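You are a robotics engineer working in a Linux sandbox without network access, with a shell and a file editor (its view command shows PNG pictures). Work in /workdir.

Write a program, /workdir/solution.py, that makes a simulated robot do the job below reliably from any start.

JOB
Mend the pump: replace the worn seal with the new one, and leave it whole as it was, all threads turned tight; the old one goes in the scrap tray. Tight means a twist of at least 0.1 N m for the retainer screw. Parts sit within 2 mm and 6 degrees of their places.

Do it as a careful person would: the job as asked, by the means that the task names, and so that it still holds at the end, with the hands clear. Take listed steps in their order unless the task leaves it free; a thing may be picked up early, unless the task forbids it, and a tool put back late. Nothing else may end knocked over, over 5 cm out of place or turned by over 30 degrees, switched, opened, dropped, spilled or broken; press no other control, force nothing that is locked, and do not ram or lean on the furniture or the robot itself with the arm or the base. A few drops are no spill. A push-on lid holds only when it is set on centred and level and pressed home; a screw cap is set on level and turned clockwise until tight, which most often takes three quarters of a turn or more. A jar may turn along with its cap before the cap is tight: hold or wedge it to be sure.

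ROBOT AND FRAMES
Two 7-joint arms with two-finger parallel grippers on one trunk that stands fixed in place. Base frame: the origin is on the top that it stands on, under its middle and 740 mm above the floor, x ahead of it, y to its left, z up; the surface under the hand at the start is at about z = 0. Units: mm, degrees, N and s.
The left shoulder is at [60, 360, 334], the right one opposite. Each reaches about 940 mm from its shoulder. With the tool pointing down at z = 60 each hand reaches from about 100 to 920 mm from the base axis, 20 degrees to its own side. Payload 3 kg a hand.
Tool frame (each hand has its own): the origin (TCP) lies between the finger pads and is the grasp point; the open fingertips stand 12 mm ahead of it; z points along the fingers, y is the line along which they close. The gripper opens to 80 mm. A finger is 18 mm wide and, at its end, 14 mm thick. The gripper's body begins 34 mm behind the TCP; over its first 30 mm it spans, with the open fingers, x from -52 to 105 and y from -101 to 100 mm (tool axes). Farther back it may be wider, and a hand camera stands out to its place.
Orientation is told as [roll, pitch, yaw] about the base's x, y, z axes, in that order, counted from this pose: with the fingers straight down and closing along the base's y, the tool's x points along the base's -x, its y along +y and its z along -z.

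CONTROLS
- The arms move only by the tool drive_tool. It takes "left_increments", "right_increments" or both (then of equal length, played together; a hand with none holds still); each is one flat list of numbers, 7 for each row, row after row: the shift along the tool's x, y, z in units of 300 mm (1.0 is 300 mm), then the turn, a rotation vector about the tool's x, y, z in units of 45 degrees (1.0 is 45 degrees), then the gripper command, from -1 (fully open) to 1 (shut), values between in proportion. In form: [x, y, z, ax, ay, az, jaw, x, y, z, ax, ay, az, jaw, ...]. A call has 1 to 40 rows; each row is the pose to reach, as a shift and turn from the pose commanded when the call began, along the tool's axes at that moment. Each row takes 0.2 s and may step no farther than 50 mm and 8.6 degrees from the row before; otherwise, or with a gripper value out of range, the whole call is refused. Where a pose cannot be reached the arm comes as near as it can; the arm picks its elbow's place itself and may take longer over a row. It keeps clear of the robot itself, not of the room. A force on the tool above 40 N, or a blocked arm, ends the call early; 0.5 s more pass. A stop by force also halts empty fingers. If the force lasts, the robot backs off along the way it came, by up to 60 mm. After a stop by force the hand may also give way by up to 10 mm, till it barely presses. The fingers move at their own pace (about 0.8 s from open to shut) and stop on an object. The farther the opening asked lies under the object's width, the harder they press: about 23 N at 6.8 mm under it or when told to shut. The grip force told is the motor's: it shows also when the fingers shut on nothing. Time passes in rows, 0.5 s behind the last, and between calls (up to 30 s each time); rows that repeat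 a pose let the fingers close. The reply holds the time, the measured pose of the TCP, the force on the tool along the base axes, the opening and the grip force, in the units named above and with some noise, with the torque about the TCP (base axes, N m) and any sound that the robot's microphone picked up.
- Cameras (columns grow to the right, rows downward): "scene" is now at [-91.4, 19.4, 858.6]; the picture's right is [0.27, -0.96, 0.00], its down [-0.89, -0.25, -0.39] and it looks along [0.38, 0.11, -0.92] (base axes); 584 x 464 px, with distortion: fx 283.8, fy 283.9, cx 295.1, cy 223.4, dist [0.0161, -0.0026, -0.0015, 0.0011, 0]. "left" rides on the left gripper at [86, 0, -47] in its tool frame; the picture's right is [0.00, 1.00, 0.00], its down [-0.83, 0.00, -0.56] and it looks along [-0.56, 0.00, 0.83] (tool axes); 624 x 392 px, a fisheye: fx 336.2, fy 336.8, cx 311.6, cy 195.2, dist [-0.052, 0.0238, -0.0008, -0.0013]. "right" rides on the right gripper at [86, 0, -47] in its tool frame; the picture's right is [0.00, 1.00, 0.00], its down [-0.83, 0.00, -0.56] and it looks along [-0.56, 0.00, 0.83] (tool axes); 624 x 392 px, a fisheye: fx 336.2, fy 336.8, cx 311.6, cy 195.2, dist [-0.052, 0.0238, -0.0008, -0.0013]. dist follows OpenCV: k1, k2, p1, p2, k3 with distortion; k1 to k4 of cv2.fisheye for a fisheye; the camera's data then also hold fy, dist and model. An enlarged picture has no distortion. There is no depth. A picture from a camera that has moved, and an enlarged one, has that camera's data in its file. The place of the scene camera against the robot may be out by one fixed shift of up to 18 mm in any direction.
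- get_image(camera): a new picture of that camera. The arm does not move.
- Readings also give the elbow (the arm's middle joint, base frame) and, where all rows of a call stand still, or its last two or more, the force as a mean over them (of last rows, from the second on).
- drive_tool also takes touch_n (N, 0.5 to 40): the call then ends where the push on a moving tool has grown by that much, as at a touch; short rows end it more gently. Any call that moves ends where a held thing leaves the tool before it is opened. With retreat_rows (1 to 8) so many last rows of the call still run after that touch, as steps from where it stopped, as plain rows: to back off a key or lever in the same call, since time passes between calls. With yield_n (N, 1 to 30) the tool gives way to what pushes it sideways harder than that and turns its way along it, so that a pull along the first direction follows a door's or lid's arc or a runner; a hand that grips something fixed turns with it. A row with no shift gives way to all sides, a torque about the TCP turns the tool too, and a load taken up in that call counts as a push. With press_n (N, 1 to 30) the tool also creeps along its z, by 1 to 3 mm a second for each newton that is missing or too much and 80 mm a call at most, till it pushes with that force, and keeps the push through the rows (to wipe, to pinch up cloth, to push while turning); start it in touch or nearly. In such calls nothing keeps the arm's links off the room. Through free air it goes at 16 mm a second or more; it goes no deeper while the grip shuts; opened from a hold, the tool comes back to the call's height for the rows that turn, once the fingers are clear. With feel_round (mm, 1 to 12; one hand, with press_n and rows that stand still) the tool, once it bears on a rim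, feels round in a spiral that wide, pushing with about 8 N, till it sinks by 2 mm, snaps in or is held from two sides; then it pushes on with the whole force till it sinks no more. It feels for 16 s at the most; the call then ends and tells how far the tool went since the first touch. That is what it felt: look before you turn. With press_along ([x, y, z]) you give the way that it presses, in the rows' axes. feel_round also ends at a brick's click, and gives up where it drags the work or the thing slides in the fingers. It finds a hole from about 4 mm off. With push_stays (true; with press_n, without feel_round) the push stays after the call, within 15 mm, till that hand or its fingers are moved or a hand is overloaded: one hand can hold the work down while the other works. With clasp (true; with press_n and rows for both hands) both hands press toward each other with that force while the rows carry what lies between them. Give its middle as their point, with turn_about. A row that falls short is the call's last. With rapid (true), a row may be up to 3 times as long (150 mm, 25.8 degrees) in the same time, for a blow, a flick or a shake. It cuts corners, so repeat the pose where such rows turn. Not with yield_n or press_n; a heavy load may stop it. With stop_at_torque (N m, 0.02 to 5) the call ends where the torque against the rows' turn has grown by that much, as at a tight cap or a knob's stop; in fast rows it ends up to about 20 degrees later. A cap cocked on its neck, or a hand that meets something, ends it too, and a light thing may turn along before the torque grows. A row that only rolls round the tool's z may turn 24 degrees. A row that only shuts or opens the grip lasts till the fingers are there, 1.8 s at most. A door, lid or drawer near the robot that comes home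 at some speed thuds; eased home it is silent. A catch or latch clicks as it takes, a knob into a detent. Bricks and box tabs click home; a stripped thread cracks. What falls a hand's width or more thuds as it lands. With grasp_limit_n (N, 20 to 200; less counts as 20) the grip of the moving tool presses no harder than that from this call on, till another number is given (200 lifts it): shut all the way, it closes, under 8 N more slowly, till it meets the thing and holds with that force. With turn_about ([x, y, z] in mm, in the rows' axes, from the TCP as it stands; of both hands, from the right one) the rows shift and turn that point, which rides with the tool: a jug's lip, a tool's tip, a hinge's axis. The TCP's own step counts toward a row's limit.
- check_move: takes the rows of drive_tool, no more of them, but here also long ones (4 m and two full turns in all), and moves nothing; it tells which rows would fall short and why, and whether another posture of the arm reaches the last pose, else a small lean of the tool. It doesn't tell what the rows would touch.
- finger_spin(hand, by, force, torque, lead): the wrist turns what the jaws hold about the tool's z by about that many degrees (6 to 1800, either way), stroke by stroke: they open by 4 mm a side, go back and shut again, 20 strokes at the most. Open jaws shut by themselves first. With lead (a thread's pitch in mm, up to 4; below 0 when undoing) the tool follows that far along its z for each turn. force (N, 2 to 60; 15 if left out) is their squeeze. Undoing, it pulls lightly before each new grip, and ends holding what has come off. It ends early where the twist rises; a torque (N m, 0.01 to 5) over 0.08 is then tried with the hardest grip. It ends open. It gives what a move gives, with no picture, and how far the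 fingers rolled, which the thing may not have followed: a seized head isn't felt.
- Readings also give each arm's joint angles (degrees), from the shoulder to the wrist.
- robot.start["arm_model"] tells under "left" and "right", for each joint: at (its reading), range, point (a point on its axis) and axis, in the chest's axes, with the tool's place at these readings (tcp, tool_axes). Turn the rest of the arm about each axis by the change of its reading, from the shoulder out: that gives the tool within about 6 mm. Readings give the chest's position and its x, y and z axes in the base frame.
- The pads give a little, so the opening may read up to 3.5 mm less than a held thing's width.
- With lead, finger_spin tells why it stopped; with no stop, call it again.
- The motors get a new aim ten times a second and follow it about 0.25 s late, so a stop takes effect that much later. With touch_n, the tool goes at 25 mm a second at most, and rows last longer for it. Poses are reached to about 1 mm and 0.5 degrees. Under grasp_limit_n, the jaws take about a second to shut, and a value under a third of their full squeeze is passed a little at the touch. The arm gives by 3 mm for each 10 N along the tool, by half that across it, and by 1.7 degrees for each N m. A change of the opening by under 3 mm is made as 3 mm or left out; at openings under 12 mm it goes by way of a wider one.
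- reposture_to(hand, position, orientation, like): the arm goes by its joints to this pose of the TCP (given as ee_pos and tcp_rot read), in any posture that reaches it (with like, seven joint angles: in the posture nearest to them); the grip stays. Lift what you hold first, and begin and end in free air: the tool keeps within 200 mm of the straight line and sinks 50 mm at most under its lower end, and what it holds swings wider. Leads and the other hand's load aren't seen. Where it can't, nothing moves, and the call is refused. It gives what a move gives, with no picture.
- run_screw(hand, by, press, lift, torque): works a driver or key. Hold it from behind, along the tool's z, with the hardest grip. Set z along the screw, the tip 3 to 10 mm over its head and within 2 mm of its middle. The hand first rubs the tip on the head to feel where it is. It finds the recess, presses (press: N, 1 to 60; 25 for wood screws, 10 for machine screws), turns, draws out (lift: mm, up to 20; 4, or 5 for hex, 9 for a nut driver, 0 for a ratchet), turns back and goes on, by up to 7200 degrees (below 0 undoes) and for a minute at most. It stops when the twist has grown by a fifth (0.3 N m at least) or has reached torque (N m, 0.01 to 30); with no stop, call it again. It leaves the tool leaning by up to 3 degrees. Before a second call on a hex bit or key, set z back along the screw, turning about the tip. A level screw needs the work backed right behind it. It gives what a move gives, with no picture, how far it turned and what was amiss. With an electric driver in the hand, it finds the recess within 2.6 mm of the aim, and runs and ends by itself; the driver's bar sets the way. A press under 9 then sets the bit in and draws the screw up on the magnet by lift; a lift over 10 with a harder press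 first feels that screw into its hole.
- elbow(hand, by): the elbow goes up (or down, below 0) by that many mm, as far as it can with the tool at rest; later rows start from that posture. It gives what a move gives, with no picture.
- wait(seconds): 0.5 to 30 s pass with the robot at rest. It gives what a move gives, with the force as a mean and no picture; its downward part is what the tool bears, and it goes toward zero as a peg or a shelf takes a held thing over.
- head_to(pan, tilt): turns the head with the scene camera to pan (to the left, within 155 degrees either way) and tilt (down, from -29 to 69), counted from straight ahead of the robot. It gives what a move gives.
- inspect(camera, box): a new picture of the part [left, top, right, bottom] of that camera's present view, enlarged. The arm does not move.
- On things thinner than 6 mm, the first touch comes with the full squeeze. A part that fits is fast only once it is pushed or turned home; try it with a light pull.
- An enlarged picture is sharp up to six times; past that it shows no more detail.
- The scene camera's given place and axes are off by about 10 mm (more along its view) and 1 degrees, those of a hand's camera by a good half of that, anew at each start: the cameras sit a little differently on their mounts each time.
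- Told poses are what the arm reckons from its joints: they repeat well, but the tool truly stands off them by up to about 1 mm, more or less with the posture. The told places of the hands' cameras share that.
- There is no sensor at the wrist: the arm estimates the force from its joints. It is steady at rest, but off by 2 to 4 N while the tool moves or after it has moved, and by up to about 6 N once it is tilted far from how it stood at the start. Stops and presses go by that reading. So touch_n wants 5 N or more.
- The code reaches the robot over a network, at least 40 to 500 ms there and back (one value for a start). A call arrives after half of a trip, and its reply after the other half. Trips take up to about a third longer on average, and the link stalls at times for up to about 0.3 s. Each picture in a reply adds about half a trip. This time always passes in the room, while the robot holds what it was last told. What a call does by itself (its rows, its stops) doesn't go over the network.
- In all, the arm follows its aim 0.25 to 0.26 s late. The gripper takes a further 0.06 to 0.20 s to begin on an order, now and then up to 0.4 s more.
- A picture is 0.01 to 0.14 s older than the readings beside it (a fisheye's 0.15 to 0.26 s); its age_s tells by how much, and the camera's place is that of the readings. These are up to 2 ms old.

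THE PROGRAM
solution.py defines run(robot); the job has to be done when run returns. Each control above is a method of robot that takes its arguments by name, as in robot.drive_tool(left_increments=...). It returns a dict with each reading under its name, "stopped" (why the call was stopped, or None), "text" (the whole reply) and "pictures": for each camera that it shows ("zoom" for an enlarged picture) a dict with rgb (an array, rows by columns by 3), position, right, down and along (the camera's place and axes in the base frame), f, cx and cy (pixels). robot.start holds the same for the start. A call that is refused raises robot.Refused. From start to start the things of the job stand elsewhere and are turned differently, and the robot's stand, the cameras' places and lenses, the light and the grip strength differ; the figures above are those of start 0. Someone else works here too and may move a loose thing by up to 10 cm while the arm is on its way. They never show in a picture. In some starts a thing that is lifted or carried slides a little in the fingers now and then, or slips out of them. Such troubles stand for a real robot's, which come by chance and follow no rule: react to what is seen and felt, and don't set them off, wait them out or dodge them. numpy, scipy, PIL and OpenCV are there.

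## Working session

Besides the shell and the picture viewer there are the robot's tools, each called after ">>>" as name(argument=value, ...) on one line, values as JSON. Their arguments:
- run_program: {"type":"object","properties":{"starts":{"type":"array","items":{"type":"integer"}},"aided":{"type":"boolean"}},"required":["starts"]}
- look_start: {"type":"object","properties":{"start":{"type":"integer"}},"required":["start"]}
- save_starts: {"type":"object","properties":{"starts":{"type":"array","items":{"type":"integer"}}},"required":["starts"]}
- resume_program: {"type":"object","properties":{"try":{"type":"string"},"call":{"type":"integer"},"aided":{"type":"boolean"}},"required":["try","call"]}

Start 0 reads:
clock: 0.0
left_ee_pos: [610.1, 323.4, 350.8]
left_tcp_rot: [0.0, 0.0, 0.0]
left_contact_force: [0.0, 0.0, 0.0]
left_ft_torque: [0.0, 0.0, 0.0]
left_finger_gap: 80.0
left_grasp_force: 0.1
left_joint angles: [4.7, -0.2, -0.9, 115.9, 0.0, 64.3, 3.8]
left_elbow: [141.0, 355.0, 650.2]
right_ee_pos: [573.6, -199.8, 351.3]
right_tcp_rot: [0.0, 0.0, 0.0]
right_contact_force: [0.0, 0.0, 0.0]
right_ft_torque: [0.0, 0.0, 0.0]
right_finger_gap: 80.0
right_grasp_force: 0.1
right_joint angles: [12.8, -2.4, 4.5, 118.6, 0.2, 63.9, 17.2]
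right_elbow: [126.1, -338.9, 652.9]
chest position: [-0.1, -0.1, 334.2]
chest axes: [[1.0, 0.0, 0.0], [0.0, 1.0, 0.0], [0.0, 0.0, 1.0]]
head pan, tilt: [15.8, 66.9]
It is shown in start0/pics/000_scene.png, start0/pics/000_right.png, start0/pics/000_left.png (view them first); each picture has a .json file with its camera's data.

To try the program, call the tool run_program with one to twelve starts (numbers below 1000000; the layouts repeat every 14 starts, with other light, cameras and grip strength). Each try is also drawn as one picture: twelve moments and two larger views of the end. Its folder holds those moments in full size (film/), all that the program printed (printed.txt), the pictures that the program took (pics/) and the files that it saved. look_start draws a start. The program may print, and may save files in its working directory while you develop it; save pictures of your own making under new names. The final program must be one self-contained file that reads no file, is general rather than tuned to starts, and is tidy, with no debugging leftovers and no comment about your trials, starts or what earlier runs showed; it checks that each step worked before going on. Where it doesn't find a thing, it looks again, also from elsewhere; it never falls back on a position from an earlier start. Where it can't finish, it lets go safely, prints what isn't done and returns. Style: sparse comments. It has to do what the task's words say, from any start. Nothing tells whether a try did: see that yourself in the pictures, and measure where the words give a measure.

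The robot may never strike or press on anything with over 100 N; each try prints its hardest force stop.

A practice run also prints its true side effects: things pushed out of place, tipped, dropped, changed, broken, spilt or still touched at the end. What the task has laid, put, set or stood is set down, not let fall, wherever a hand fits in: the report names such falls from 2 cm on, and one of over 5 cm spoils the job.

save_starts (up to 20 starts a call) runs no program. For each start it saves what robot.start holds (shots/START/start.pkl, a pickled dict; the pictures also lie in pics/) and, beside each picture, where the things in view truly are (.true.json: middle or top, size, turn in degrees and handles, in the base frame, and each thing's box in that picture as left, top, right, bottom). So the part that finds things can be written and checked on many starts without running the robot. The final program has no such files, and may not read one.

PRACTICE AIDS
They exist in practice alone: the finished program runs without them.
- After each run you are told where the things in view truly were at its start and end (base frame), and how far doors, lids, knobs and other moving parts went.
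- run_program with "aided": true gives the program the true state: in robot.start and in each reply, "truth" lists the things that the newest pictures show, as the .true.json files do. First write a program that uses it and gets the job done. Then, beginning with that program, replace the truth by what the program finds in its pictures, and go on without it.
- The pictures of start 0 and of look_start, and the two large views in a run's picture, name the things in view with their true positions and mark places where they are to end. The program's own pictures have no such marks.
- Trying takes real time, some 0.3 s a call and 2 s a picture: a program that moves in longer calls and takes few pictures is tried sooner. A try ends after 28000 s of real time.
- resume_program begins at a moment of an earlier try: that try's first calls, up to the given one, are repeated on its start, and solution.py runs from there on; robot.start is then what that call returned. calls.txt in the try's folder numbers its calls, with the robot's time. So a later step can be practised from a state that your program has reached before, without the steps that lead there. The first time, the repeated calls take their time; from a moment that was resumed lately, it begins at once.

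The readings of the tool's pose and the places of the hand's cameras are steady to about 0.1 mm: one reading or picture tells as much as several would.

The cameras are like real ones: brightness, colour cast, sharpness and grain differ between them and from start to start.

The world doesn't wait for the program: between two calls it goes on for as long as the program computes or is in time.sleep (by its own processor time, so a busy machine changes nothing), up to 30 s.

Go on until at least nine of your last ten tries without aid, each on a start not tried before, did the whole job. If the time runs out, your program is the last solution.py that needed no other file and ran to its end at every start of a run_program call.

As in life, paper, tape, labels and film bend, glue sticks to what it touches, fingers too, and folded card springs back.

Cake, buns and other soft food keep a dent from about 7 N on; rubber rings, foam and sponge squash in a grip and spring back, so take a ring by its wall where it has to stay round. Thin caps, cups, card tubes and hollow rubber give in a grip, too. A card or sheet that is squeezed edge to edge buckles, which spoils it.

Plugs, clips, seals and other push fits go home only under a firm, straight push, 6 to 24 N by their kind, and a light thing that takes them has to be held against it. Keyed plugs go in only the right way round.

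```bash
cd /workdir && ls -laR . | head -50 && cat start0/pics/*.json
```

```text
.:
total 16
drwxr-xr-x  4 agent agent 4096 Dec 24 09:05 .
drwxr-xr-x 22 root  root  4096 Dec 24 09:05 ..
drwxr-xr-x  2 agent agent 4096 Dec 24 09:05 pics
drwxr-xr-x  3 agent agent 4096 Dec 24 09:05 start0

./pics:
total 8
drwxr-xr-x 2 agent agent 4096 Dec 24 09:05 .
drwxr-xr-x 4 agent agent 4096 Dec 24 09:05 ..

./start0:
total 12
drwxr-xr-x 3 agent agent 4096 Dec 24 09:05 .
drwxr-xr-x 4 agent agent 4096 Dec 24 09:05 ..
drwxr-xr-x 2 agent agent 4096 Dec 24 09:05 pics

./start0/pics:
total 812
drwxr-xr-x 2 agent agent   4096 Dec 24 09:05 .
drwxr-xr-x 3 agent agent   4096 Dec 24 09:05 ..
-rw-r--r-- 1 agent agent    271 Jan  1  1970 000_left.json
-rw-r--r-- 1 agent agent 262333 Jan  1  1970 000_left.png
-rw-r--r-- 1 agent agent    272 Jan  1  1970 000_right.json
-rw-r--r-- 1 agent agent 240250 Jan  1  1970 000_right.png
-rw-r--r-- 1 agent agent    272 Jan  1  1970 000_scene.json
-rw-r--r-- 1 agent agent 300479 Jan  1  1970 000_scene.png
{"position": [525.0, 323.3, 399.3], "right": [0.0009, 1.0, -0.0001], "down": [0.8275, -0.0008, 0.5615], "along": [0.5615, -0.0005, -0.8275], "f": 336.2, "cx": 311.6, "cy": 195.2, "fy": 336.8, "dist": [-0.052, 0.0238, -0.0008, -0.0013], "model": "fisheye", "age_s": 0.235}{"position": [489.0, -199.0, 398.4], "right": [0.0005, 1.0, -0.0003], "down": [0.8274, -0.0002, 0.5617], "along": [0.5617, -0.0005, -0.8274], "f": 336.2, "cx": 311.6, "cy": 195.2, "fy": 336.8, "dist": [-0.052, 0.0238, -0.0008, -0.0013], "model": "fisheye", "age_s": 0.178}{"position": [-91.4, 19.4, 858.6], "right": [0.2723, -0.9622, 0.0], "down": [-0.885, -0.2504, -0.3926], "along": [0.3777, 0.1069, -0.9197], "f": 283.8, "cx": 295.1, "cy": 223.4, "fy": 283.9, "dist": [0.0161, -0.0026, -0.0015, 0.0011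, 0], "model": "radial", "age_s": 0.022}
```

View /workdir/start0/pics/000_scene.png

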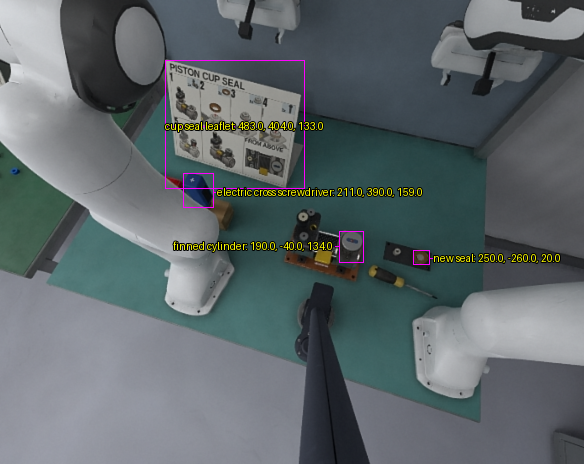

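View /workdir/start0/pics/000_right.png

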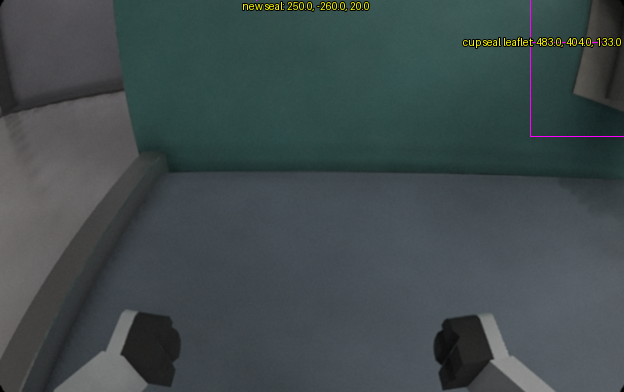

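View /workdir/start0/pics/000_left.png

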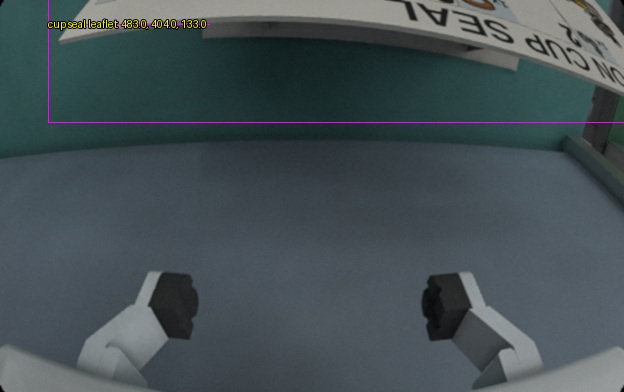

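>>> save_starts(starts=[0,1,2,3,4,5,6,7,8,9,10,11,12,13])

```text
shots/0: start.pkl, pics/000_scene.true.json, pics/000_right.true.json, pics/000_left.true.json
shots/1: start.pkl, pics/000_scene.true.json, pics/000_right.true.json, pics/000_left.true.json
shots/2: start.pkl, pics/000_scene.true.json, pics/000_right.true.json, pics/000_left.true.json
shots/3: start.pkl, pics/000_scene.true.json, pics/000_right.true.json, pics/000_left.true.json
shots/4: start.pkl, pics/000_scene.true.json, pics/000_right.true.json, pics/000_left.true.json
shots/5: start.pkl, pics/000_scene.true.json, pics/000_right.true.json, pics/000_left.true.json
shots/6: start.pkl, pics/000_scene.true.json, pics/000_right.true.json, pics/000_left.true.json
shots/7: start.pkl, pics/000_scene.true.json, pics/000_right.true.json, pics/000_left.true.json
shots/8: start.pkl, pics/000_scene.true.json, pics/000_right.true.json, pics/000_left.true.json
shots/9: start.pkl, pics/000_scene.true.json, pics/000_right.true.json, pics/000_left.true.json
shots/10: start.pkl, pics/000_scene.true.json, pics/000_right.true.json, pics/000_left.true.json
shots/11: start.pkl, pics/000_scene.true.json, pics/000_right.true.json, pics/000_left.true.json
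shots/12: start.pkl, pics/000_scene.true.json, pics/000_right.true.json, pics/000_left.true.json
shots/13: start.pkl, pics/000_scene.true.json, pics/000_right.true.json, pics/000_left.true.json
```

>>> look_start(start=1)

```text
clock: 0.0
left_ee_pos: [554.1, 273.8, 346.0]
left_tcp_rot: [0.0, 0.1, -0.1]
left_contact_force: [0.0, 0.0, 0.0]
left_ft_torque: [0.0, 0.0, 0.0]
left_finger_gap: 80.0
left_grasp_force: 0.0
left_joint angles: [5.7, -8.4, 4.0, 126.1, 0.6, 62.4, 9.3]
left_elbow: [95.0, 351.1, 659.1]
right_ee_pos: [565.6, -151.6, 366.9]
right_tcp_rot: [0.1, 0.0, -0.1]
right_contact_force: [0.0, 0.0, 0.0]
right_ft_torque: [0.0, 0.0, 0.0]
right_finger_gap: 80.0
right_grasp_force: 0.0
right_joint angles: [17.7, -1.6, 4.6, 115.2, 0.2, 66.3, 22.3]
right_elbow: [128.0, -331.0, 651.9]
chest position: [-0.0, -0.0, 334.1]
chest axes: [[1.0, 0.0, 0.0], [0.0, 1.0, 0.0], [0.0, 0.0, 1.0]]
head pan, tilt: [24.1, 59.4]
pictures: runs/002_start1/pics/000_scene.png, runs/002_start1/pics/000_right.png, runs/002_start1/pics/000_left.png
```

```bash
cd /workdir && ls -R shots/0 runs; for i in 0 1; do cat shots/$i/pics/000_scene.true.json; echo; done; python3 -c "
import pickle
d=pickle.load(open('shots/0/start.pkl','rb'))
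for k,v in d.items():
    if k!='pictures': print(k,v)
for k,v in d['pictures'].items(): print(k,{a:(b if a!='rgb' else b.shape) for a,b in v.items()})
"; nproc; free -g; python3 -V; pip list 2>/dev/null
```

```text
runs:
002_start1

runs/002_start1:
pics

runs/002_start1/pics:
000_left.json
000_left.png
000_right.json
000_right.png
000_scene.json
000_scene.png

shots/0:
pics
start.pkl

shots/0/pics:
000_left.json
000_left.png
000_left.true.json
000_right.json
000_right.png
000_right.true.json
000_scene.json
000_scene.png
000_scene.true.json
{"time_s": 0.0, "things": [{"name": "new seal", "centre": [250.0, -260.0, 20.0], "size": [43.0, 43.0, 8.0], "yaw": -90.0, "tilt": 0, "foot_top_z": [16.0, 24.0], "box": [413, 250, 429, 264]}, {"name": "finned cylinder", "centre": [190.0, -40.0, 134.0], "size": [57.0, 86.0, 48.0], "yaw": -90.0, "tilt": 0, "foot_top_z": [110.0, 158.0], "box": [339, 231, 363, 262]}, {"name": "cup seal leaflet", "centre": [483.0, 404.0, 133.0], "size": [420.0, 193.0, 265.0], "yaw": -93.0, "tilt": 0, "foot_top_z": [0.0, 265.0], "box": [165, 60, 304, 188]}, {"name": "electric cross screwdriver", "centre": [211.0, 390.0, 159.0], "size": [42.0, 42.0, 134.0], "yaw": -90.0, "tilt": 0, "foot_top_z": [92.0, 226.0], "box": [183, 173, 213, 207]}]}
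{"time_s": 0.0, "things": [{"name": "new seal", "centre": [250.0, -260.0, 20.0], "size": [43.0, 43.0, 8.0], "yaw": -90.0, "tilt": 0, "foot_top_z": [16.0, 24.0], "box": [402, 292, 415, 305]}, {"name": "finned cylinder", "centre": [190.0, -40.0, 134.0], "size": [57.0, 86.0, 48.0], "yaw": -90.0, "tilt": 0, "foot_top_z": [110.0, 158.0], "box": [340, 269, 360, 295]}, {"name": "scrap tray", "top": [250.0, 600.0, 4.0], "size": [78.0, 108.0], "yaw": -180.0}, {"name": "cup seal leaflet", "centre": [497.0, 444.0, 133.0], "size": [420.0, 193.0, 265.0], "yaw": -79.0, "tilt": 0, "foot_top_z": [0.0, 265.0], "box": [211, 132, 313, 216]}, {"name": "electric cross screwdriver", "centre": [211.0, 390.0, 159.0], "size": [42.0, 42.0, 134.0], "yaw": -90.0, "tilt": 0, "foot_top_z": [92.0, 226.0], "box": [224, 210, 246, 238]}]}
stopped None
text clock: 0.0
left_ee_pos: [610.1, 323.4, 350.8]
left_tcp_rot: [0.0, 0.0, 0.0]
left_contact_force: [0.0, 0.0, 0.0]
left_ft_torque: [0.0, 0.0, 0.0]
left_finger_gap: 80.0
left_grasp_force: 0.1
left_joint angles: [4.7, -0.2, -0.9, 115.9, 0.0, 64.3, 3.8]
left_elbow: [141.0, 355.0, 650.2]
right_ee_pos: [573.6, -199.8, 351.3]
right_tcp_rot: [0.0, 0.0, 0.0]
right_contact_force: [0.0, 0.0, 0.0]
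right_ft_torque: [0.0, 0.0, 0.0]
right_finger_gap: 80.0
right_grasp_force: 0.1
right_joint angles: [12.8, -2.4, 4.5, 118.6, 0.2, 63.9, 17.2]
right_elbow: [126.1, -338.9, 652.9]
chest position: [-0.1, -0.1, 334.2]
chest axes: [[1.0, 0.0, 0.0], [0.0, 1.0, 0.0], [0.0, 0.0, 1.0]]
head pan, tilt: [15.8, 66.9]
clock 0.0
left_ee_pos [610.1, 323.4, 350.8]
left_tcp_rot [0.0, 0.0, 0.0]
left_contact_force [0.0, 0.0, 0.0]
left_ft_torque [0.0, 0.0, 0.0]
left_finger_gap 80.0
left_grasp_force 0.1
left_joint angles [4.7, -0.2, -0.9, 115.9, 0.0, 64.3, 3.8]
left_elbow [141.0, 355.0, 650.2]
right_ee_pos [573.6, -199.8, 351.3]
right_tcp_rot [0.0, 0.0, 0.0]
right_contact_force [0.0, 0.0, 0.0]
right_ft_torque [0.0, 0.0, 0.0]
right_finger_gap 80.0
right_grasp_force 0.1
right_joint angles [12.8, -2.4, 4.5, 118.6, 0.2, 63.9, 17.2]
right_elbow [126.1, -338.9, 652.9]
chest position [-0.1, -0.1, 334.2]
chest axes [[1.0, 0.0, 0.0], [0.0, 1.0, 0.0], [0.0, 0.0, 1.0]]
head pan, tilt [15.8, 66.9]
arm_model {'left': {'at': [4.72, -0.17, -0.89, 115.87, -0.03, 64.31, 3.81], 'range': [[-164.0, 164.0], [-99.0, 99.0], [-164.0, 164.0], [6.0, 174.0], [-164.0, 164.0], [-33.0, 179.0], [-209.0, 119.0]], 'point': [[60.0, 360.0, 0.0], [60.0, 360.0, 0.0], [59.1, 360.1, 316.0], [141.4, 354.6, 316.3], [522.3, 329.1, 224.1], [522.3, 329.1, 224.1], [610.1, 323.2, 117.0]], 'axis': [[0.0, 0.0, -1.0], [0.0824, 0.9966, 0.0], [0.0029, -0.0002, -1.0], [0.0668, 0.9978, 0.0], [-0.899, 0.0602, 0.4337], [0.067, 0.9978, 0.0004], [0.0003, -0.0004, 1.0]], 'slides': [False, False, False, False, False, False, False], 'tcp': [610.1, 323.3, 17.0], 'tool_axes': [[-1.0, 0.0005, 0.0003], [0.0005, 1.0, 0.0004], [-0.0003, 0.0004, -1.0]]}, 'right': {'at': [12.78, -2.44, 4.49, 118.56, 0.22, 63.88, 17.15], 'range': [[-164.0, 164.0], [-99.0, 99.0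], [-164.0, 164.0], [6.0, 174.0], [-164.0, 164.0], [-33.0, 179.0], [-209.0, 119.0]], 'point': [[60.0, -360.0, 0.0], [60.0, -360.0, 0.0], [46.9, -363.0, 315.7], [125.6, -338.5, 319.2], [489.6, -225.7, 224.2], [489.6, -225.7, 224.2], [573.7, -199.8, 117.2]], 'axis': [[0.0, 0.0, 1.0], [-0.2212, 0.9752, 0.0], [-0.0415, -0.0094, 0.9991], [-0.2967, 0.955, -0.0033], [0.8578, 0.265, -0.4403], [-0.2951, 0.9555, 0.0001], [-0.0001, 0.0, -1.0]], 'slides': [False, False, False, False, False, False, False], 'tcp': [573.7, -199.8, 17.2], 'tool_axes': [[-1.0, -0.0002, 0.0001], [-0.0002, 1.0, 0.0], [-0.0001, 0.0, -1.0]]}}
scene {'position': array([-91.4,  19.4, 858.6]), 'right': array([ 0.2723, -0.9622,  0.    ]), 'down': array([-0.885 , -0.2504, -0.3926]), 'along': array([ 0.3777,  0.1069, -0.9197]), 'f': 283.8, 'cx': 295.1, 'cy': 223.4, 'fy': 283.9, 'dist': array([ 0.0161, -0.0026, -0.0015,  0.0011,  0.    ]), 'model': 'radial', 'age_s': 0.022, 'rgb': (464, 584, 3)}
right {'position': array([ 489. , -199. ,  398.4]), 'right': array([ 5.e-04,  1.e+00, -3.e-04]), 'down': array([ 8.274e-01, -2.000e-04,  5.617e-01]), 'along': array([ 5.617e-01, -5.000e-04, -8.274e-01]), 'f': 336.2, 'cx': 311.6, 'cy': 195.2, 'fy': 336.8, 'dist': array([-0.052 ,  0.0238, -0.0008, -0.0013]), 'model': 'fisheye', 'age_s': 0.178, 'rgb': (392, 624, 3)}
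left {'position': array([525. , 323.3, 399.3]), 'right': array([ 9.e-04,  1.e+00, -1.e-04]), 'down': array([ 8.275e-01, -8.000e-04,  5.615e-01]), 'along': array([ 5.615e-01, -5.000e-04, -8.275e-01]), 'f': 336.2, 'cx': 311.6, 'cy': 195.2, 'fy': 336.8, 'dist': array([-0.052 ,  0.0238, -0.0008, -0.0013]), 'model': 'fisheye', 'age_s': 0.235, 'rgb': (392, 624, 3)}
2
               total        used        free      shared  buff/cache   available
Mem:               3           0           3           0           0           3
Swap:              0           0           0
Python 3.13.15
```

View /workdir/runs/002_start1/pics/000_scene.png

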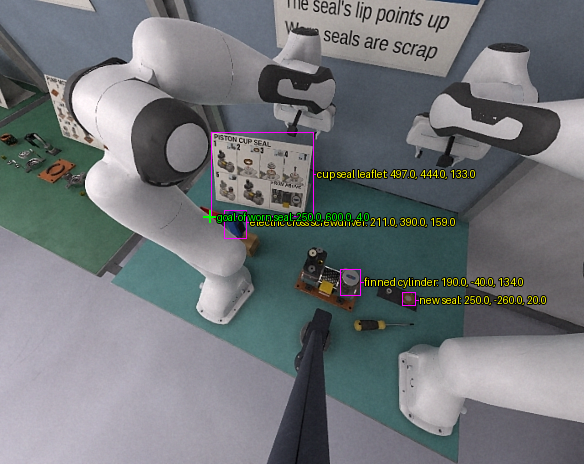

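```bash
cd /workdir && python3 -c "
import json,pickle
for i in range(14):
    seen={}
    for c in ['scene','left','right']:
        for t in json.load(open(f'shots/{i}/pics/000_{c}.true.json'))['things']:
            t.pop('box',None); seen[t['name']]=t
    d=pickle.load(open(f'shots/{i}/start.pkl','rb'))
    print(i,d['left_ee_pos'],d['right_ee_pos'],d['head pan, tilt'],d['chest position'],[ (k,v['rgb'].shape,v['f'],v.get('model')) for k,v in d['pictures'].items()], d['pictures']['scene']['position'])
    for n in sorted(seen): print('   ',seen[n])
"
python3 -c "
from PIL import Image
ims=[Image.open(f'/workdir/shots/{i}/pics/000_scene.png') for i in range(14)]
W=Image.new('RGB',(584*3,464*3))
for k in range(9): W.paste(ims[k],(k%3*584,k//3*464))
W.save('/workdir/pics/m0.png')
W=Image.new('RGB',(584*3,464*2))
for k in range(5): W.paste(ims[9+k],(k%3*584,k//3*464))
W.save('/workdir/pics/m1.png')
"; python3 -c "import cv2,scipy,numpy;print(cv2.__version__,scipy.__version__,numpy.__version__)"; python3 -c "import matplotlib"
```

```text
0 [610.1, 323.4, 350.8] [573.6, -199.8, 351.3] [15.8, 66.9] [-0.1, -0.1, 334.2] [('scene', (464, 584, 3), 283.8, 'radial'), ('right', (392, 624, 3), 336.2, 'fisheye'), ('left', (392, 624, 3), 336.2, 'fisheye')] [-91.4  19.4 858.6]
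    {'name': 'cup seal leaflet', 'centre': [483.0, 404.0, 133.0], 'size': [420.0, 193.0, 265.0], 'yaw': -93.0, 'tilt': 0, 'foot_top_z': [0.0, 265.0]}
    {'name': 'electric cross screwdriver', 'centre': [211.0, 390.0, 159.0], 'size': [42.0, 42.0, 134.0], 'yaw': -90.0, 'tilt': 0, 'foot_top_z': [92.0, 226.0]}
    {'name': 'finned cylinder', 'centre': [190.0, -40.0, 134.0], 'size': [57.0, 86.0, 48.0], 'yaw': -90.0, 'tilt': 0, 'foot_top_z': [110.0, 158.0]}
    {'name': 'new seal', 'centre': [250.0, -260.0, 20.0], 'size': [43.0, 43.0, 8.0], 'yaw': -90.0, 'tilt': 0, 'foot_top_z': [16.0, 24.0]}
1 [554.1, 273.8, 346.0] [565.6, -151.6, 366.9] [24.1, 59.4] [-0.0, -0.0, 334.1] [('scene', (464, 584, 3), 231.7, 'radial'), ('right', (392, 624, 3), 336.2, 'fisheye'), ('left', (392, 624, 3), 336.2, 'fisheye')] [-83.2  34.3 868.7]
    {'name': 'cup seal leaflet', 'centre': [497.0, 444.0, 133.0], 'size': [420.0, 193.0, 265.0], 'yaw': -79.0, 'tilt': 0, 'foot_top_z': [0.0, 265.0]}
    {'name': 'electric cross screwdriver', 'centre': [211.0, 390.0, 159.0], 'size': [42.0, 42.0, 134.0], 'yaw': -90.0, 'tilt': 0, 'foot_top_z': [92.0, 226.0]}
    {'name': 'finned cylinder', 'centre': [190.0, -40.0, 134.0], 'size': [57.0, 86.0, 48.0], 'yaw': -90.0, 'tilt': 0, 'foot_top_z': [110.0, 158.0]}
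    {'name': 'new seal', 'centre': [250.0, -260.0, 20.0], 'size': [43.0, 43.0, 8.0], 'yaw': -90.0, 'tilt': 0, 'foot_top_z': [16.0, 24.0]}
    {'name': 'scrap tray', 'top': [250.0, 600.0, 4.0], 'size': [78.0, 108.0], 'yaw': -180.0}
2 [528.1, 185.8, 312.5] [566.7, -384.1, 362.5] [14.6, 66.8] [0.1, 0.0, 334.1] [('scene', (464, 584, 3), 290.9, 'radial'), ('right', (392, 624, 3), 336.2, 'fisheye'), ('left', (392, 624, 3), 336.2, 'fisheye')] [-90.9  18.  858.6]
    {'name': 'cup seal leaflet', 'centre': [473.0, 410.0, 133.0], 'size': [420.0, 193.0, 265.0], 'yaw': -89.0, 'tilt': 0, 'foot_top_z': [0.0, 265.0]}
    {'name': 'electric cross screwdriver', 'centre': [211.0, 340.0, 159.0], 'size': [42.0, 42.0, 134.0], 'yaw': -90.0, 'tilt': 0, 'foot_top_z': [92.0, 226.0]}
    {'name': 'finned cylinder', 'centre': [190.0, -90.0, 134.0], 'size': [57.0, 86.0, 48.0], 'yaw': -90.0, 'tilt': 0, 'foot_top_z': [110.0, 158.0]}
    {'name': 'new seal', 'centre': [250.0, -310.0, 20.0], 'size': [43.0, 43.0, 8.0], 'yaw': -90.0, 'tilt': 0, 'foot_top_z': [16.0, 24.0]}
    {'name': 'scrap tray', 'top': [250.0, 550.0, 4.0], 'size': [78.0, 108.0], 'yaw': -180.0}
    {'name': 'tool block', 'centre': [210.0, 340.0, 35.0], 'size': [105.0, 70.0, 70.0], 'yaw': -90.0, 'tilt': 0, 'foot_top_z': [0.0, 70.0]}
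3 [532.3, 391.7, 415.8] [570.3, -161.7, 401.5] [27.4, 68.8] [0.0, -0.0, 333.9] [('scene', (464, 584, 3), 296.7, 'radial'), ('right', (392, 624, 3), 336.2, 'fisheye'), ('left', (392, 624, 3), 336.2, 'fisheye')] [-99.7  31.3 856.3]
    {'name': 'cup seal leaflet', 'centre': [492.0, 430.0, 133.0], 'size': [420.0, 193.0, 265.0], 'yaw': -96.0, 'tilt': 0, 'foot_top_z': [0.0, 265.0]}
    {'name': 'electric cross screwdriver', 'centre': [211.0, 390.0, 159.0], 'size': [42.0, 42.0, 134.0], 'yaw': -90.0, 'tilt': 0, 'foot_top_z': [92.0, 226.0]}
    {'name': 'finned cylinder', 'centre': [190.0, -40.0, 134.0], 'size': [57.0, 86.0, 48.0], 'yaw': -90.0, 'tilt': 0, 'foot_top_z': [110.0, 158.0]}
    {'name': 'new seal', 'centre': [250.0, -260.0, 20.0], 'size': [43.0, 43.0, 8.0], 'yaw': -90.0, 'tilt': 0, 'foot_top_z': [16.0, 24.0]}
    {'name': 'scrap tray', 'top': [250.0, 600.0, 4.0], 'size': [78.0, 108.0], 'yaw': -180.0}
    {'name': 'way bar (green end pushed in: it drives in; red: o', 'centre': [216.0, 390.0, 108.0], 'moves': 'slides', 'axis': [-1.0, 0.0, 0.01], 'now': -5.0, 'shut_open': [-5.0, 5.0]}
4 [475.0, 284.9, 345.8] [605.7, -170.4, 407.4] [24.7, 66.5] [-0.1, -0.1, 334.0] [('scene', (464, 584, 3), 229.6, 'radial'), ('right', (392, 624, 3), 336.2, 'fisheye'), ('left', (392, 624, 3), 336.2, 'fisheye')] [-94.6  30.1 859. ]
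    {'name': 'cup seal leaflet', 'centre': [514.0, 377.0, 133.0], 'size': [420.0, 193.0, 265.0], 'yaw': -100.0, 'tilt': 0, 'foot_top_z': [0.0, 265.0]}
    {'name': 'electric cross screwdriver', 'centre': [211.0, 390.0, 159.0], 'size': [42.0, 42.0, 134.0], 'yaw': -90.0, 'tilt': 0, 'foot_top_z': [92.0, 226.0]}
    {'name': 'electric cross screwdriver shaft', 'centre': [210.0, 390.0, 55.0], 'moves': 'turns', 'axis': [0.01, 0.0, 1.0], 'pivot': [210.0, 390.0, 6.0], 'now': -0.0, 'shut_open': [0.0, 360.0]}
    {'name': 'finned cylinder', 'centre': [190.0, -40.0, 134.0], 'size': [57.0, 86.0, 48.0], 'yaw': -90.0, 'tilt': 0, 'foot_top_z': [110.0, 158.0]}
    {'name': 'new seal', 'centre': [250.0, -260.0, 20.0], 'size': [43.0, 43.0, 8.0], 'yaw': -90.0, 'tilt': 0, 'foot_top_z': [16.0, 24.0]}
    {'name': 'scrap tray', 'top': [250.0, 600.0, 4.0], 'size': [78.0, 108.0], 'yaw': -180.0}
    {'name': 'tool block', 'centre': [210.0, 390.0, 35.0], 'size': [105.0, 70.0, 70.0], 'yaw': -90.0, 'tilt': 0, 'foot_top_z': [0.0, 70.0]}
    {'name': 'way bar (green end pushed in: it drives in; red: o', 'centre': [216.0, 390.0, 108.0], 'moves': 'slides', 'axis': [-1.0, 0.0, 0.01], 'now': -5.0, 'shut_open': [-5.0, 5.0]}
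5 [478.8, 246.8, 374.3] [570.7, -188.6, 378.1] [16.0, 66.4] [0.1, 0.1, 334.1] [('scene', (464, 584, 3), 237.2, 'radial'), ('right', (392, 624, 3), 336.2, 'fisheye'), ('left', (392, 624, 3), 336.2, 'fisheye')] [-90.6  20.  859.2]
    {'name': 'cup seal leaflet', 'centre': [574.0, 384.0, 133.0], 'size': [420.0, 193.0, 265.0], 'yaw': -91.0, 'tilt': 0, 'foot_top_z': [0.0, 265.0]}
    {'name': 'electric cross screwdriver', 'centre': [211.0, 390.0, 159.0], 'size': [42.0, 42.0, 134.0], 'yaw': -90.0, 'tilt': 0, 'foot_top_z': [92.0, 226.0]}
    {'name': 'electric cross screwdriver shaft', 'centre': [210.0, 390.0, 55.0], 'moves': 'turns', 'axis': [0.01, 0.0, 1.0], 'pivot': [210.0, 390.0, 6.0], 'now': -0.0, 'shut_open': [0.0, 360.0]}
    {'name': 'finned cylinder', 'centre': [190.0, -40.0, 134.0], 'size': [57.0, 86.0, 48.0], 'yaw': -90.0, 'tilt': 0, 'foot_top_z': [110.0, 158.0]}
    {'name': 'new seal', 'centre': [250.0, -260.0, 20.0], 'size': [43.0, 43.0, 8.0], 'yaw': -90.0, 'tilt': 0, 'foot_top_z': [16.0, 24.0]}
    {'name': 'scrap tray', 'top': [250.0, 600.0, 4.0], 'size': [78.0, 108.0], 'yaw': -180.0}
    {'name': 'way bar (green end pushed in: it drives in; red: o', 'centre': [216.0, 390.0, 108.0], 'moves': 'slides', 'axis': [-1.0, 0.0, 0.01], 'now': -5.0, 'shut_open': [-5.0, 5.0]}
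6 [429.0, 291.4, 392.9] [537.2, -174.7, 372.0] [13.5, 64.4] [0.1, -0.0, 333.9] [('scene', (464, 584, 3), 236.4, 'radial'), ('right', (392, 624, 3), 336.2, 'fisheye'), ('left', (392, 624, 3), 336.2, 'fisheye')] [-86.4  17.7 861.7]
    {'name': 'cup seal leaflet', 'centre': [478.0, 365.0, 133.0], 'size': [420.0, 193.0, 265.0], 'yaw': -103.0, 'tilt': 0, 'foot_top_z': [0.0, 265.0]}
    {'name': 'electric cross screwdriver', 'centre': [211.0, 390.0, 159.0], 'size': [42.0, 42.0, 134.0], 'yaw': -90.0, 'tilt': 0, 'foot_top_z': [92.0, 226.0]}
    {'name': 'finned cylinder', 'centre': [190.0, -40.0, 134.0], 'size': [57.0, 86.0, 48.0], 'yaw': -90.0, 'tilt': 0, 'foot_top_z': [110.0, 158.0]}
    {'name': 'new seal', 'centre': [250.0, -260.0, 20.0], 'size': [43.0, 43.0, 8.0], 'yaw': -90.0, 'tilt': 0, 'foot_top_z': [16.0, 24.0]}
    {'name': 'scrap tray', 'top': [250.0, 600.0, 4.0], 'size': [78.0, 108.0], 'yaw': -180.0}
    {'name': 'tool block', 'centre': [210.0, 390.0, 35.0], 'size': [105.0, 70.0, 70.0], 'yaw': -90.0, 'tilt': 0, 'foot_top_z': [0.0, 70.0]}
    {'name': 'way bar (green end pushed in: it drives in; red: o', 'centre': [216.0, 390.0, 108.0], 'moves': 'slides', 'axis': [-1.0, 0.0, 0.01], 'now': -5.0, 'shut_open': [-5.0, 5.0]}
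7 [573.1, 282.3, 414.3] [567.0, -167.5, 352.1] [20.9, 57.8] [0.1, 0.2, 334.1] [('scene', (464, 584, 3), 230.3, 'radial'), ('right', (392, 624, 3), 336.2, 'fisheye'), ('left', (392, 624, 3), 336.2, 'fisheye')] [-79.1  31.  871.1]
    {'name': 'cup seal leaflet', 'centre': [454.0, 336.0, 133.0], 'size': [420.0, 193.0, 265.0], 'yaw': -80.0, 'tilt': 0, 'foot_top_z': [0.0, 265.0]}
    {'name': 'finned cylinder', 'centre': [190.0, -40.0, 134.0], 'size': [57.0, 86.0, 48.0], 'yaw': -90.0, 'tilt': 0, 'foot_top_z': [110.0, 158.0]}
    {'name': 'new seal', 'centre': [250.0, -260.0, 20.0], 'size': [43.0, 43.0, 8.0], 'yaw': -90.0, 'tilt': 0, 'foot_top_z': [16.0, 24.0]}
    {'name': 'scrap tray', 'top': [250.0, 600.0, 4.0], 'size': [78.0, 108.0], 'yaw': -180.0}
8 [495.4, 292.5, 378.1] [598.9, -211.3, 377.6] [16.9, 59.6] [0.0, -0.1, 333.9] [('scene', (464, 584, 3), 250.3, 'radial'), ('right', (392, 624, 3), 336.2, 'fisheye'), ('left', (392, 624, 3), 336.2, 'fisheye')] [-79.8  24.4 868.5]
    {'name': 'cup seal leaflet', 'centre': [443.0, 465.0, 133.0], 'size': [420.0, 193.0, 265.0], 'yaw': -97.0, 'tilt': 0, 'foot_top_z': [0.0, 265.0]}
    {'name': 'electric cross screwdriver', 'centre': [211.0, 390.0, 159.0], 'size': [42.0, 42.0, 134.0], 'yaw': -90.0, 'tilt': 0, 'foot_top_z': [92.0, 226.0]}
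    {'name': 'electric cross screwdriver shaft', 'centre': [210.0, 390.0, 55.0], 'moves': 'turns', 'axis': [0.01, 0.0, 1.0], 'pivot': [210.0, 390.0, 6.0], 'now': -0.0, 'shut_open': [0.0, 360.0]}
    {'name': 'finned cylinder', 'centre': [190.0, -40.0, 134.0], 'size': [57.0, 86.0, 48.0], 'yaw': -90.0, 'tilt': 0, 'foot_top_z': [110.0, 158.0]}
    {'name': 'new seal', 'centre': [250.0, -260.0, 20.0], 'size': [43.0, 43.0, 8.0], 'yaw': -90.0, 'tilt': 0, 'foot_top_z': [16.0, 24.0]}
    {'name': 'scrap tray', 'top': [250.0, 600.0, 4.0], 'size': [78.0, 108.0], 'yaw': -180.0}
    {'name': 'way bar (green end pushed in: it drives in; red: o', 'centre': [216.0, 390.0, 108.0], 'moves': 'slides', 'axis': [-1.0, 0.0, 0.01], 'now': -5.0, 'shut_open': [-5.0, 5.0]}
9 [464.3, 307.8, 372.6] [545.6, -123.2, 309.1] [18.5, 66.6] [0.1, 0.1, 334.0] [('scene', (464, 584, 3), 267.6, 'radial'), ('right', (392, 624, 3), 336.2, 'fisheye'), ('left', (392, 624, 3), 336.2, 'fisheye')] [-91.8  22.8 858.9]
    {'name': 'cup seal leaflet', 'centre': [519.0, 352.0, 133.0], 'size': [420.0, 193.0, 265.0], 'yaw': -89.0, 'tilt': 0, 'foot_top_z': [0.0, 265.0]}
    {'name': 'electric cross screwdriver', 'centre': [211.0, 390.0, 159.0], 'size': [42.0, 42.0, 134.0], 'yaw': -90.0, 'tilt': 0, 'foot_top_z': [92.0, 226.0]}
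    {'name': 'electric cross screwdriver shaft', 'centre': [210.0, 390.0, 55.0], 'moves': 'turns', 'axis': [0.01, 0.0, 1.0], 'pivot': [210.0, 390.0, 6.0], 'now': -0.0, 'shut_open': [0.0, 360.0]}
    {'name': 'finned cylinder', 'centre': [190.0, -40.0, 134.0], 'size': [57.0, 86.0, 48.0], 'yaw': -90.0, 'tilt': 0, 'foot_top_z': [110.0, 158.0]}
    {'name': 'new seal', 'centre': [250.0, -260.0, 20.0], 'size': [43.0, 43.0, 8.0], 'yaw': -90.0, 'tilt': 0, 'foot_top_z': [16.0, 24.0]}
    {'name': 'scrap tray', 'top': [250.0, 600.0, 4.0], 'size': [78.0, 108.0], 'yaw': -180.0}
    {'name': 'tool block', 'centre': [210.0, 390.0, 35.0], 'size': [105.0, 70.0, 70.0], 'yaw': -90.0, 'tilt': 0, 'foot_top_z': [0.0, 70.0]}
    {'name': 'way bar (green end pushed in: it drives in; red: o', 'centre': [216.0, 390.0, 108.0], 'moves': 'slides', 'axis': [-1.0, 0.0, 0.01], 'now': -5.0, 'shut_open': [-5.0, 5.0]}
10 [488.3, 262.9, 382.5] [602.8, -183.0, 310.3] [22.0, 65.4] [0.1, 0.2, 334.1] [('scene', (464, 584, 3), 278.7, 'radial'), ('right', (392, 624, 3), 336.2, 'fisheye'), ('left', (392, 624, 3), 336.2, 'fisheye')] [-91.4  27.6 860.5]
    {'name': 'cup seal leaflet', 'centre': [513.0, 336.0, 133.0], 'size': [420.0, 193.0, 265.0], 'yaw': -84.0, 'tilt': 0, 'foot_top_z': [0.0, 265.0]}
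    {'name': 'electric cross screwdriver', 'centre': [211.0, 390.0, 159.0], 'size': [42.0, 42.0, 134.0], 'yaw': -90.0, 'tilt': 0, 'foot_top_z': [92.0, 226.0]}
    {'name': 'electric cross screwdriver shaft', 'centre': [210.0, 390.0, 55.0], 'moves': 'turns', 'axis': [0.01, 0.0, 1.0], 'pivot': [210.0, 390.0, 6.0], 'now': -0.0, 'shut_open': [0.0, 360.0]}
    {'name': 'finned cylinder', 'centre': [190.0, -40.0, 134.0], 'size': [57.0, 86.0, 48.0], 'yaw': -90.0, 'tilt': 0, 'foot_top_z': [110.0, 158.0]}
    {'name': 'new seal', 'centre': [250.0, -260.0, 20.0], 'size': [43.0, 43.0, 8.0], 'yaw': -90.0, 'tilt': 0, 'foot_top_z': [16.0, 24.0]}
    {'name': 'scrap tray', 'top': [250.0, 600.0, 4.0], 'size': [78.0, 108.0], 'yaw': -180.0}
    {'name': 'way bar (green end pushed in: it drives in; red: o', 'centre': [216.0, 390.0, 108.0], 'moves': 'slides', 'axis': [-1.0, 0.0, 0.01], 'now': -5.0, 'shut_open': [-5.0, 5.0]}
11 [520.8, 164.3, 376.9] [554.3, -317.3, 336.8] [15.4, 60.9] [-0.1, -0.0, 334.0] [('scene', (464, 584, 3), 289.9, 'radial'), ('right', (392, 624, 3), 336.2, 'fisheye'), ('left', (392, 624, 3), 336.2, 'fisheye')] [-81.3  21.6 866.5]
    {'name': 'cup seal leaflet', 'centre': [522.0, 214.0, 133.0], 'size': [420.0, 193.0, 265.0], 'yaw': -77.0, 'tilt': 0, 'foot_top_z': [0.0, 265.0]}
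    {'name': 'electric cross screwdriver', 'centre': [211.0, 340.0, 159.0], 'size': [42.0, 42.0, 134.0], 'yaw': -90.0, 'tilt': 0, 'foot_top_z': [92.0, 226.0]}
    {'name': 'finned cylinder', 'centre': [190.0, -90.0, 134.0], 'size': [57.0, 86.0, 48.0], 'yaw': -90.0, 'tilt': 0, 'foot_top_z': [110.0, 158.0]}
    {'name': 'new seal', 'centre': [250.0, -310.0, 20.0], 'size': [43.0, 43.0, 8.0], 'yaw': -90.0, 'tilt': 0, 'foot_top_z': [16.0, 24.0]}
    {'name': 'scrap tray', 'top': [250.0, 550.0, 4.0], 'size': [78.0, 108.0], 'yaw': -180.0}
    {'name': 'way bar (green end pushed in: it drives in; red: o', 'centre': [216.0, 340.0, 108.0], 'moves': 'slides', 'axis': [-1.0, 0.0, 0.01], 'now': -5.0, 'shut_open': [-5.0, 5.0]}
12 [495.2, 186.9, 379.6] [573.0, -360.0, 379.3] [19.0, 60.3] [0.1, 0.1, 333.9] [('scene', (464, 584, 3), 239.1, 'radial'), ('right', (392, 624, 3), 336.2, 'fisheye'), ('left', (392, 624, 3), 336.2, 'fisheye')] [-81.8  26.9 867.5]
    {'name': 'cup seal leaflet', 'centre': [404.0, 323.0, 133.0], 'size': [420.0, 193.0, 265.0], 'yaw': -104.0, 'tilt': 0, 'foot_top_z': [0.0, 265.0]}
    {'name': 'electric cross screwdriver', 'centre': [199.0, 333.0, 159.0], 'size': [42.0, 42.0, 134.0], 'yaw': -101.0, 'tilt': 1, 'foot_top_z': [91.0, 227.0]}
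    {'name': 'finned cylinder', 'centre': [140.0, -90.0, 134.0], 'size': [57.0, 86.0, 48.0], 'yaw': -90.0, 'tilt': 0, 'foot_top_z': [110.0, 158.0]}
    {'name': 'new seal', 'centre': [200.0, -310.0, 20.0], 'size': [43.0, 43.0, 8.0], 'yaw': -90.0, 'tilt': 0, 'foot_top_z': [16.0, 24.0]}
    {'name': 'scrap tray', 'top': [200.0, 550.0, 4.0], 'size': [78.0, 108.0], 'yaw': -180.0}
    {'name': 'way bar (green end pushed in: it drives in; red: o', 'centre': [205.0, 332.0, 109.0], 'moves': 'slides', 'axis': [-0.98, 0.19, -0.02], 'now': -5.0, 'shut_open': [-5.0, 5.0]}
13 [552.9, 405.4, 417.4] [582.8, -135.5, 309.7] [20.9, 65.3] [-0.0, -0.0, 334.0] [('scene', (464, 584, 3), 243.5, 'radial'), ('right', (392, 624, 3), 336.2, 'fisheye'), ('left', (392, 624, 3), 336.2, 'fisheye')] [-90.8  26.5 860.6]
    {'name': 'cup seal leaflet', 'centre': [466.0, 429.0, 133.0], 'size': [420.0, 193.0, 265.0], 'yaw': -104.0, 'tilt': 0, 'foot_top_z': [0.0, 265.0]}
    {'name': 'electric cross screwdriver', 'centre': [211.0, 390.0, 159.0], 'size': [42.0, 42.0, 134.0], 'yaw': -90.0, 'tilt': 0, 'foot_top_z': [92.0, 226.0]}
    {'name': 'finned cylinder', 'centre': [190.0, -40.0, 134.0], 'size': [57.0, 86.0, 48.0], 'yaw': -90.0, 'tilt': 0, 'foot_top_z': [110.0, 158.0]}
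    {'name': 'new seal', 'centre': [250.0, -260.0, 20.0], 'size': [43.0, 43.0, 8.0], 'yaw': -90.0, 'tilt': 0, 'foot_top_z': [16.0, 24.0]}
    {'name': 'scrap tray', 'top': [250.0, 600.0, 4.0], 'size': [78.0, 108.0], 'yaw': -180.0}
4.12.0 1.16.1 2.3.5Traceback (most recent call last):
  File "<string>", line 1, in <module>
    import matplotlib
ModuleNotFoundError: No module named 'matplotlib'
```

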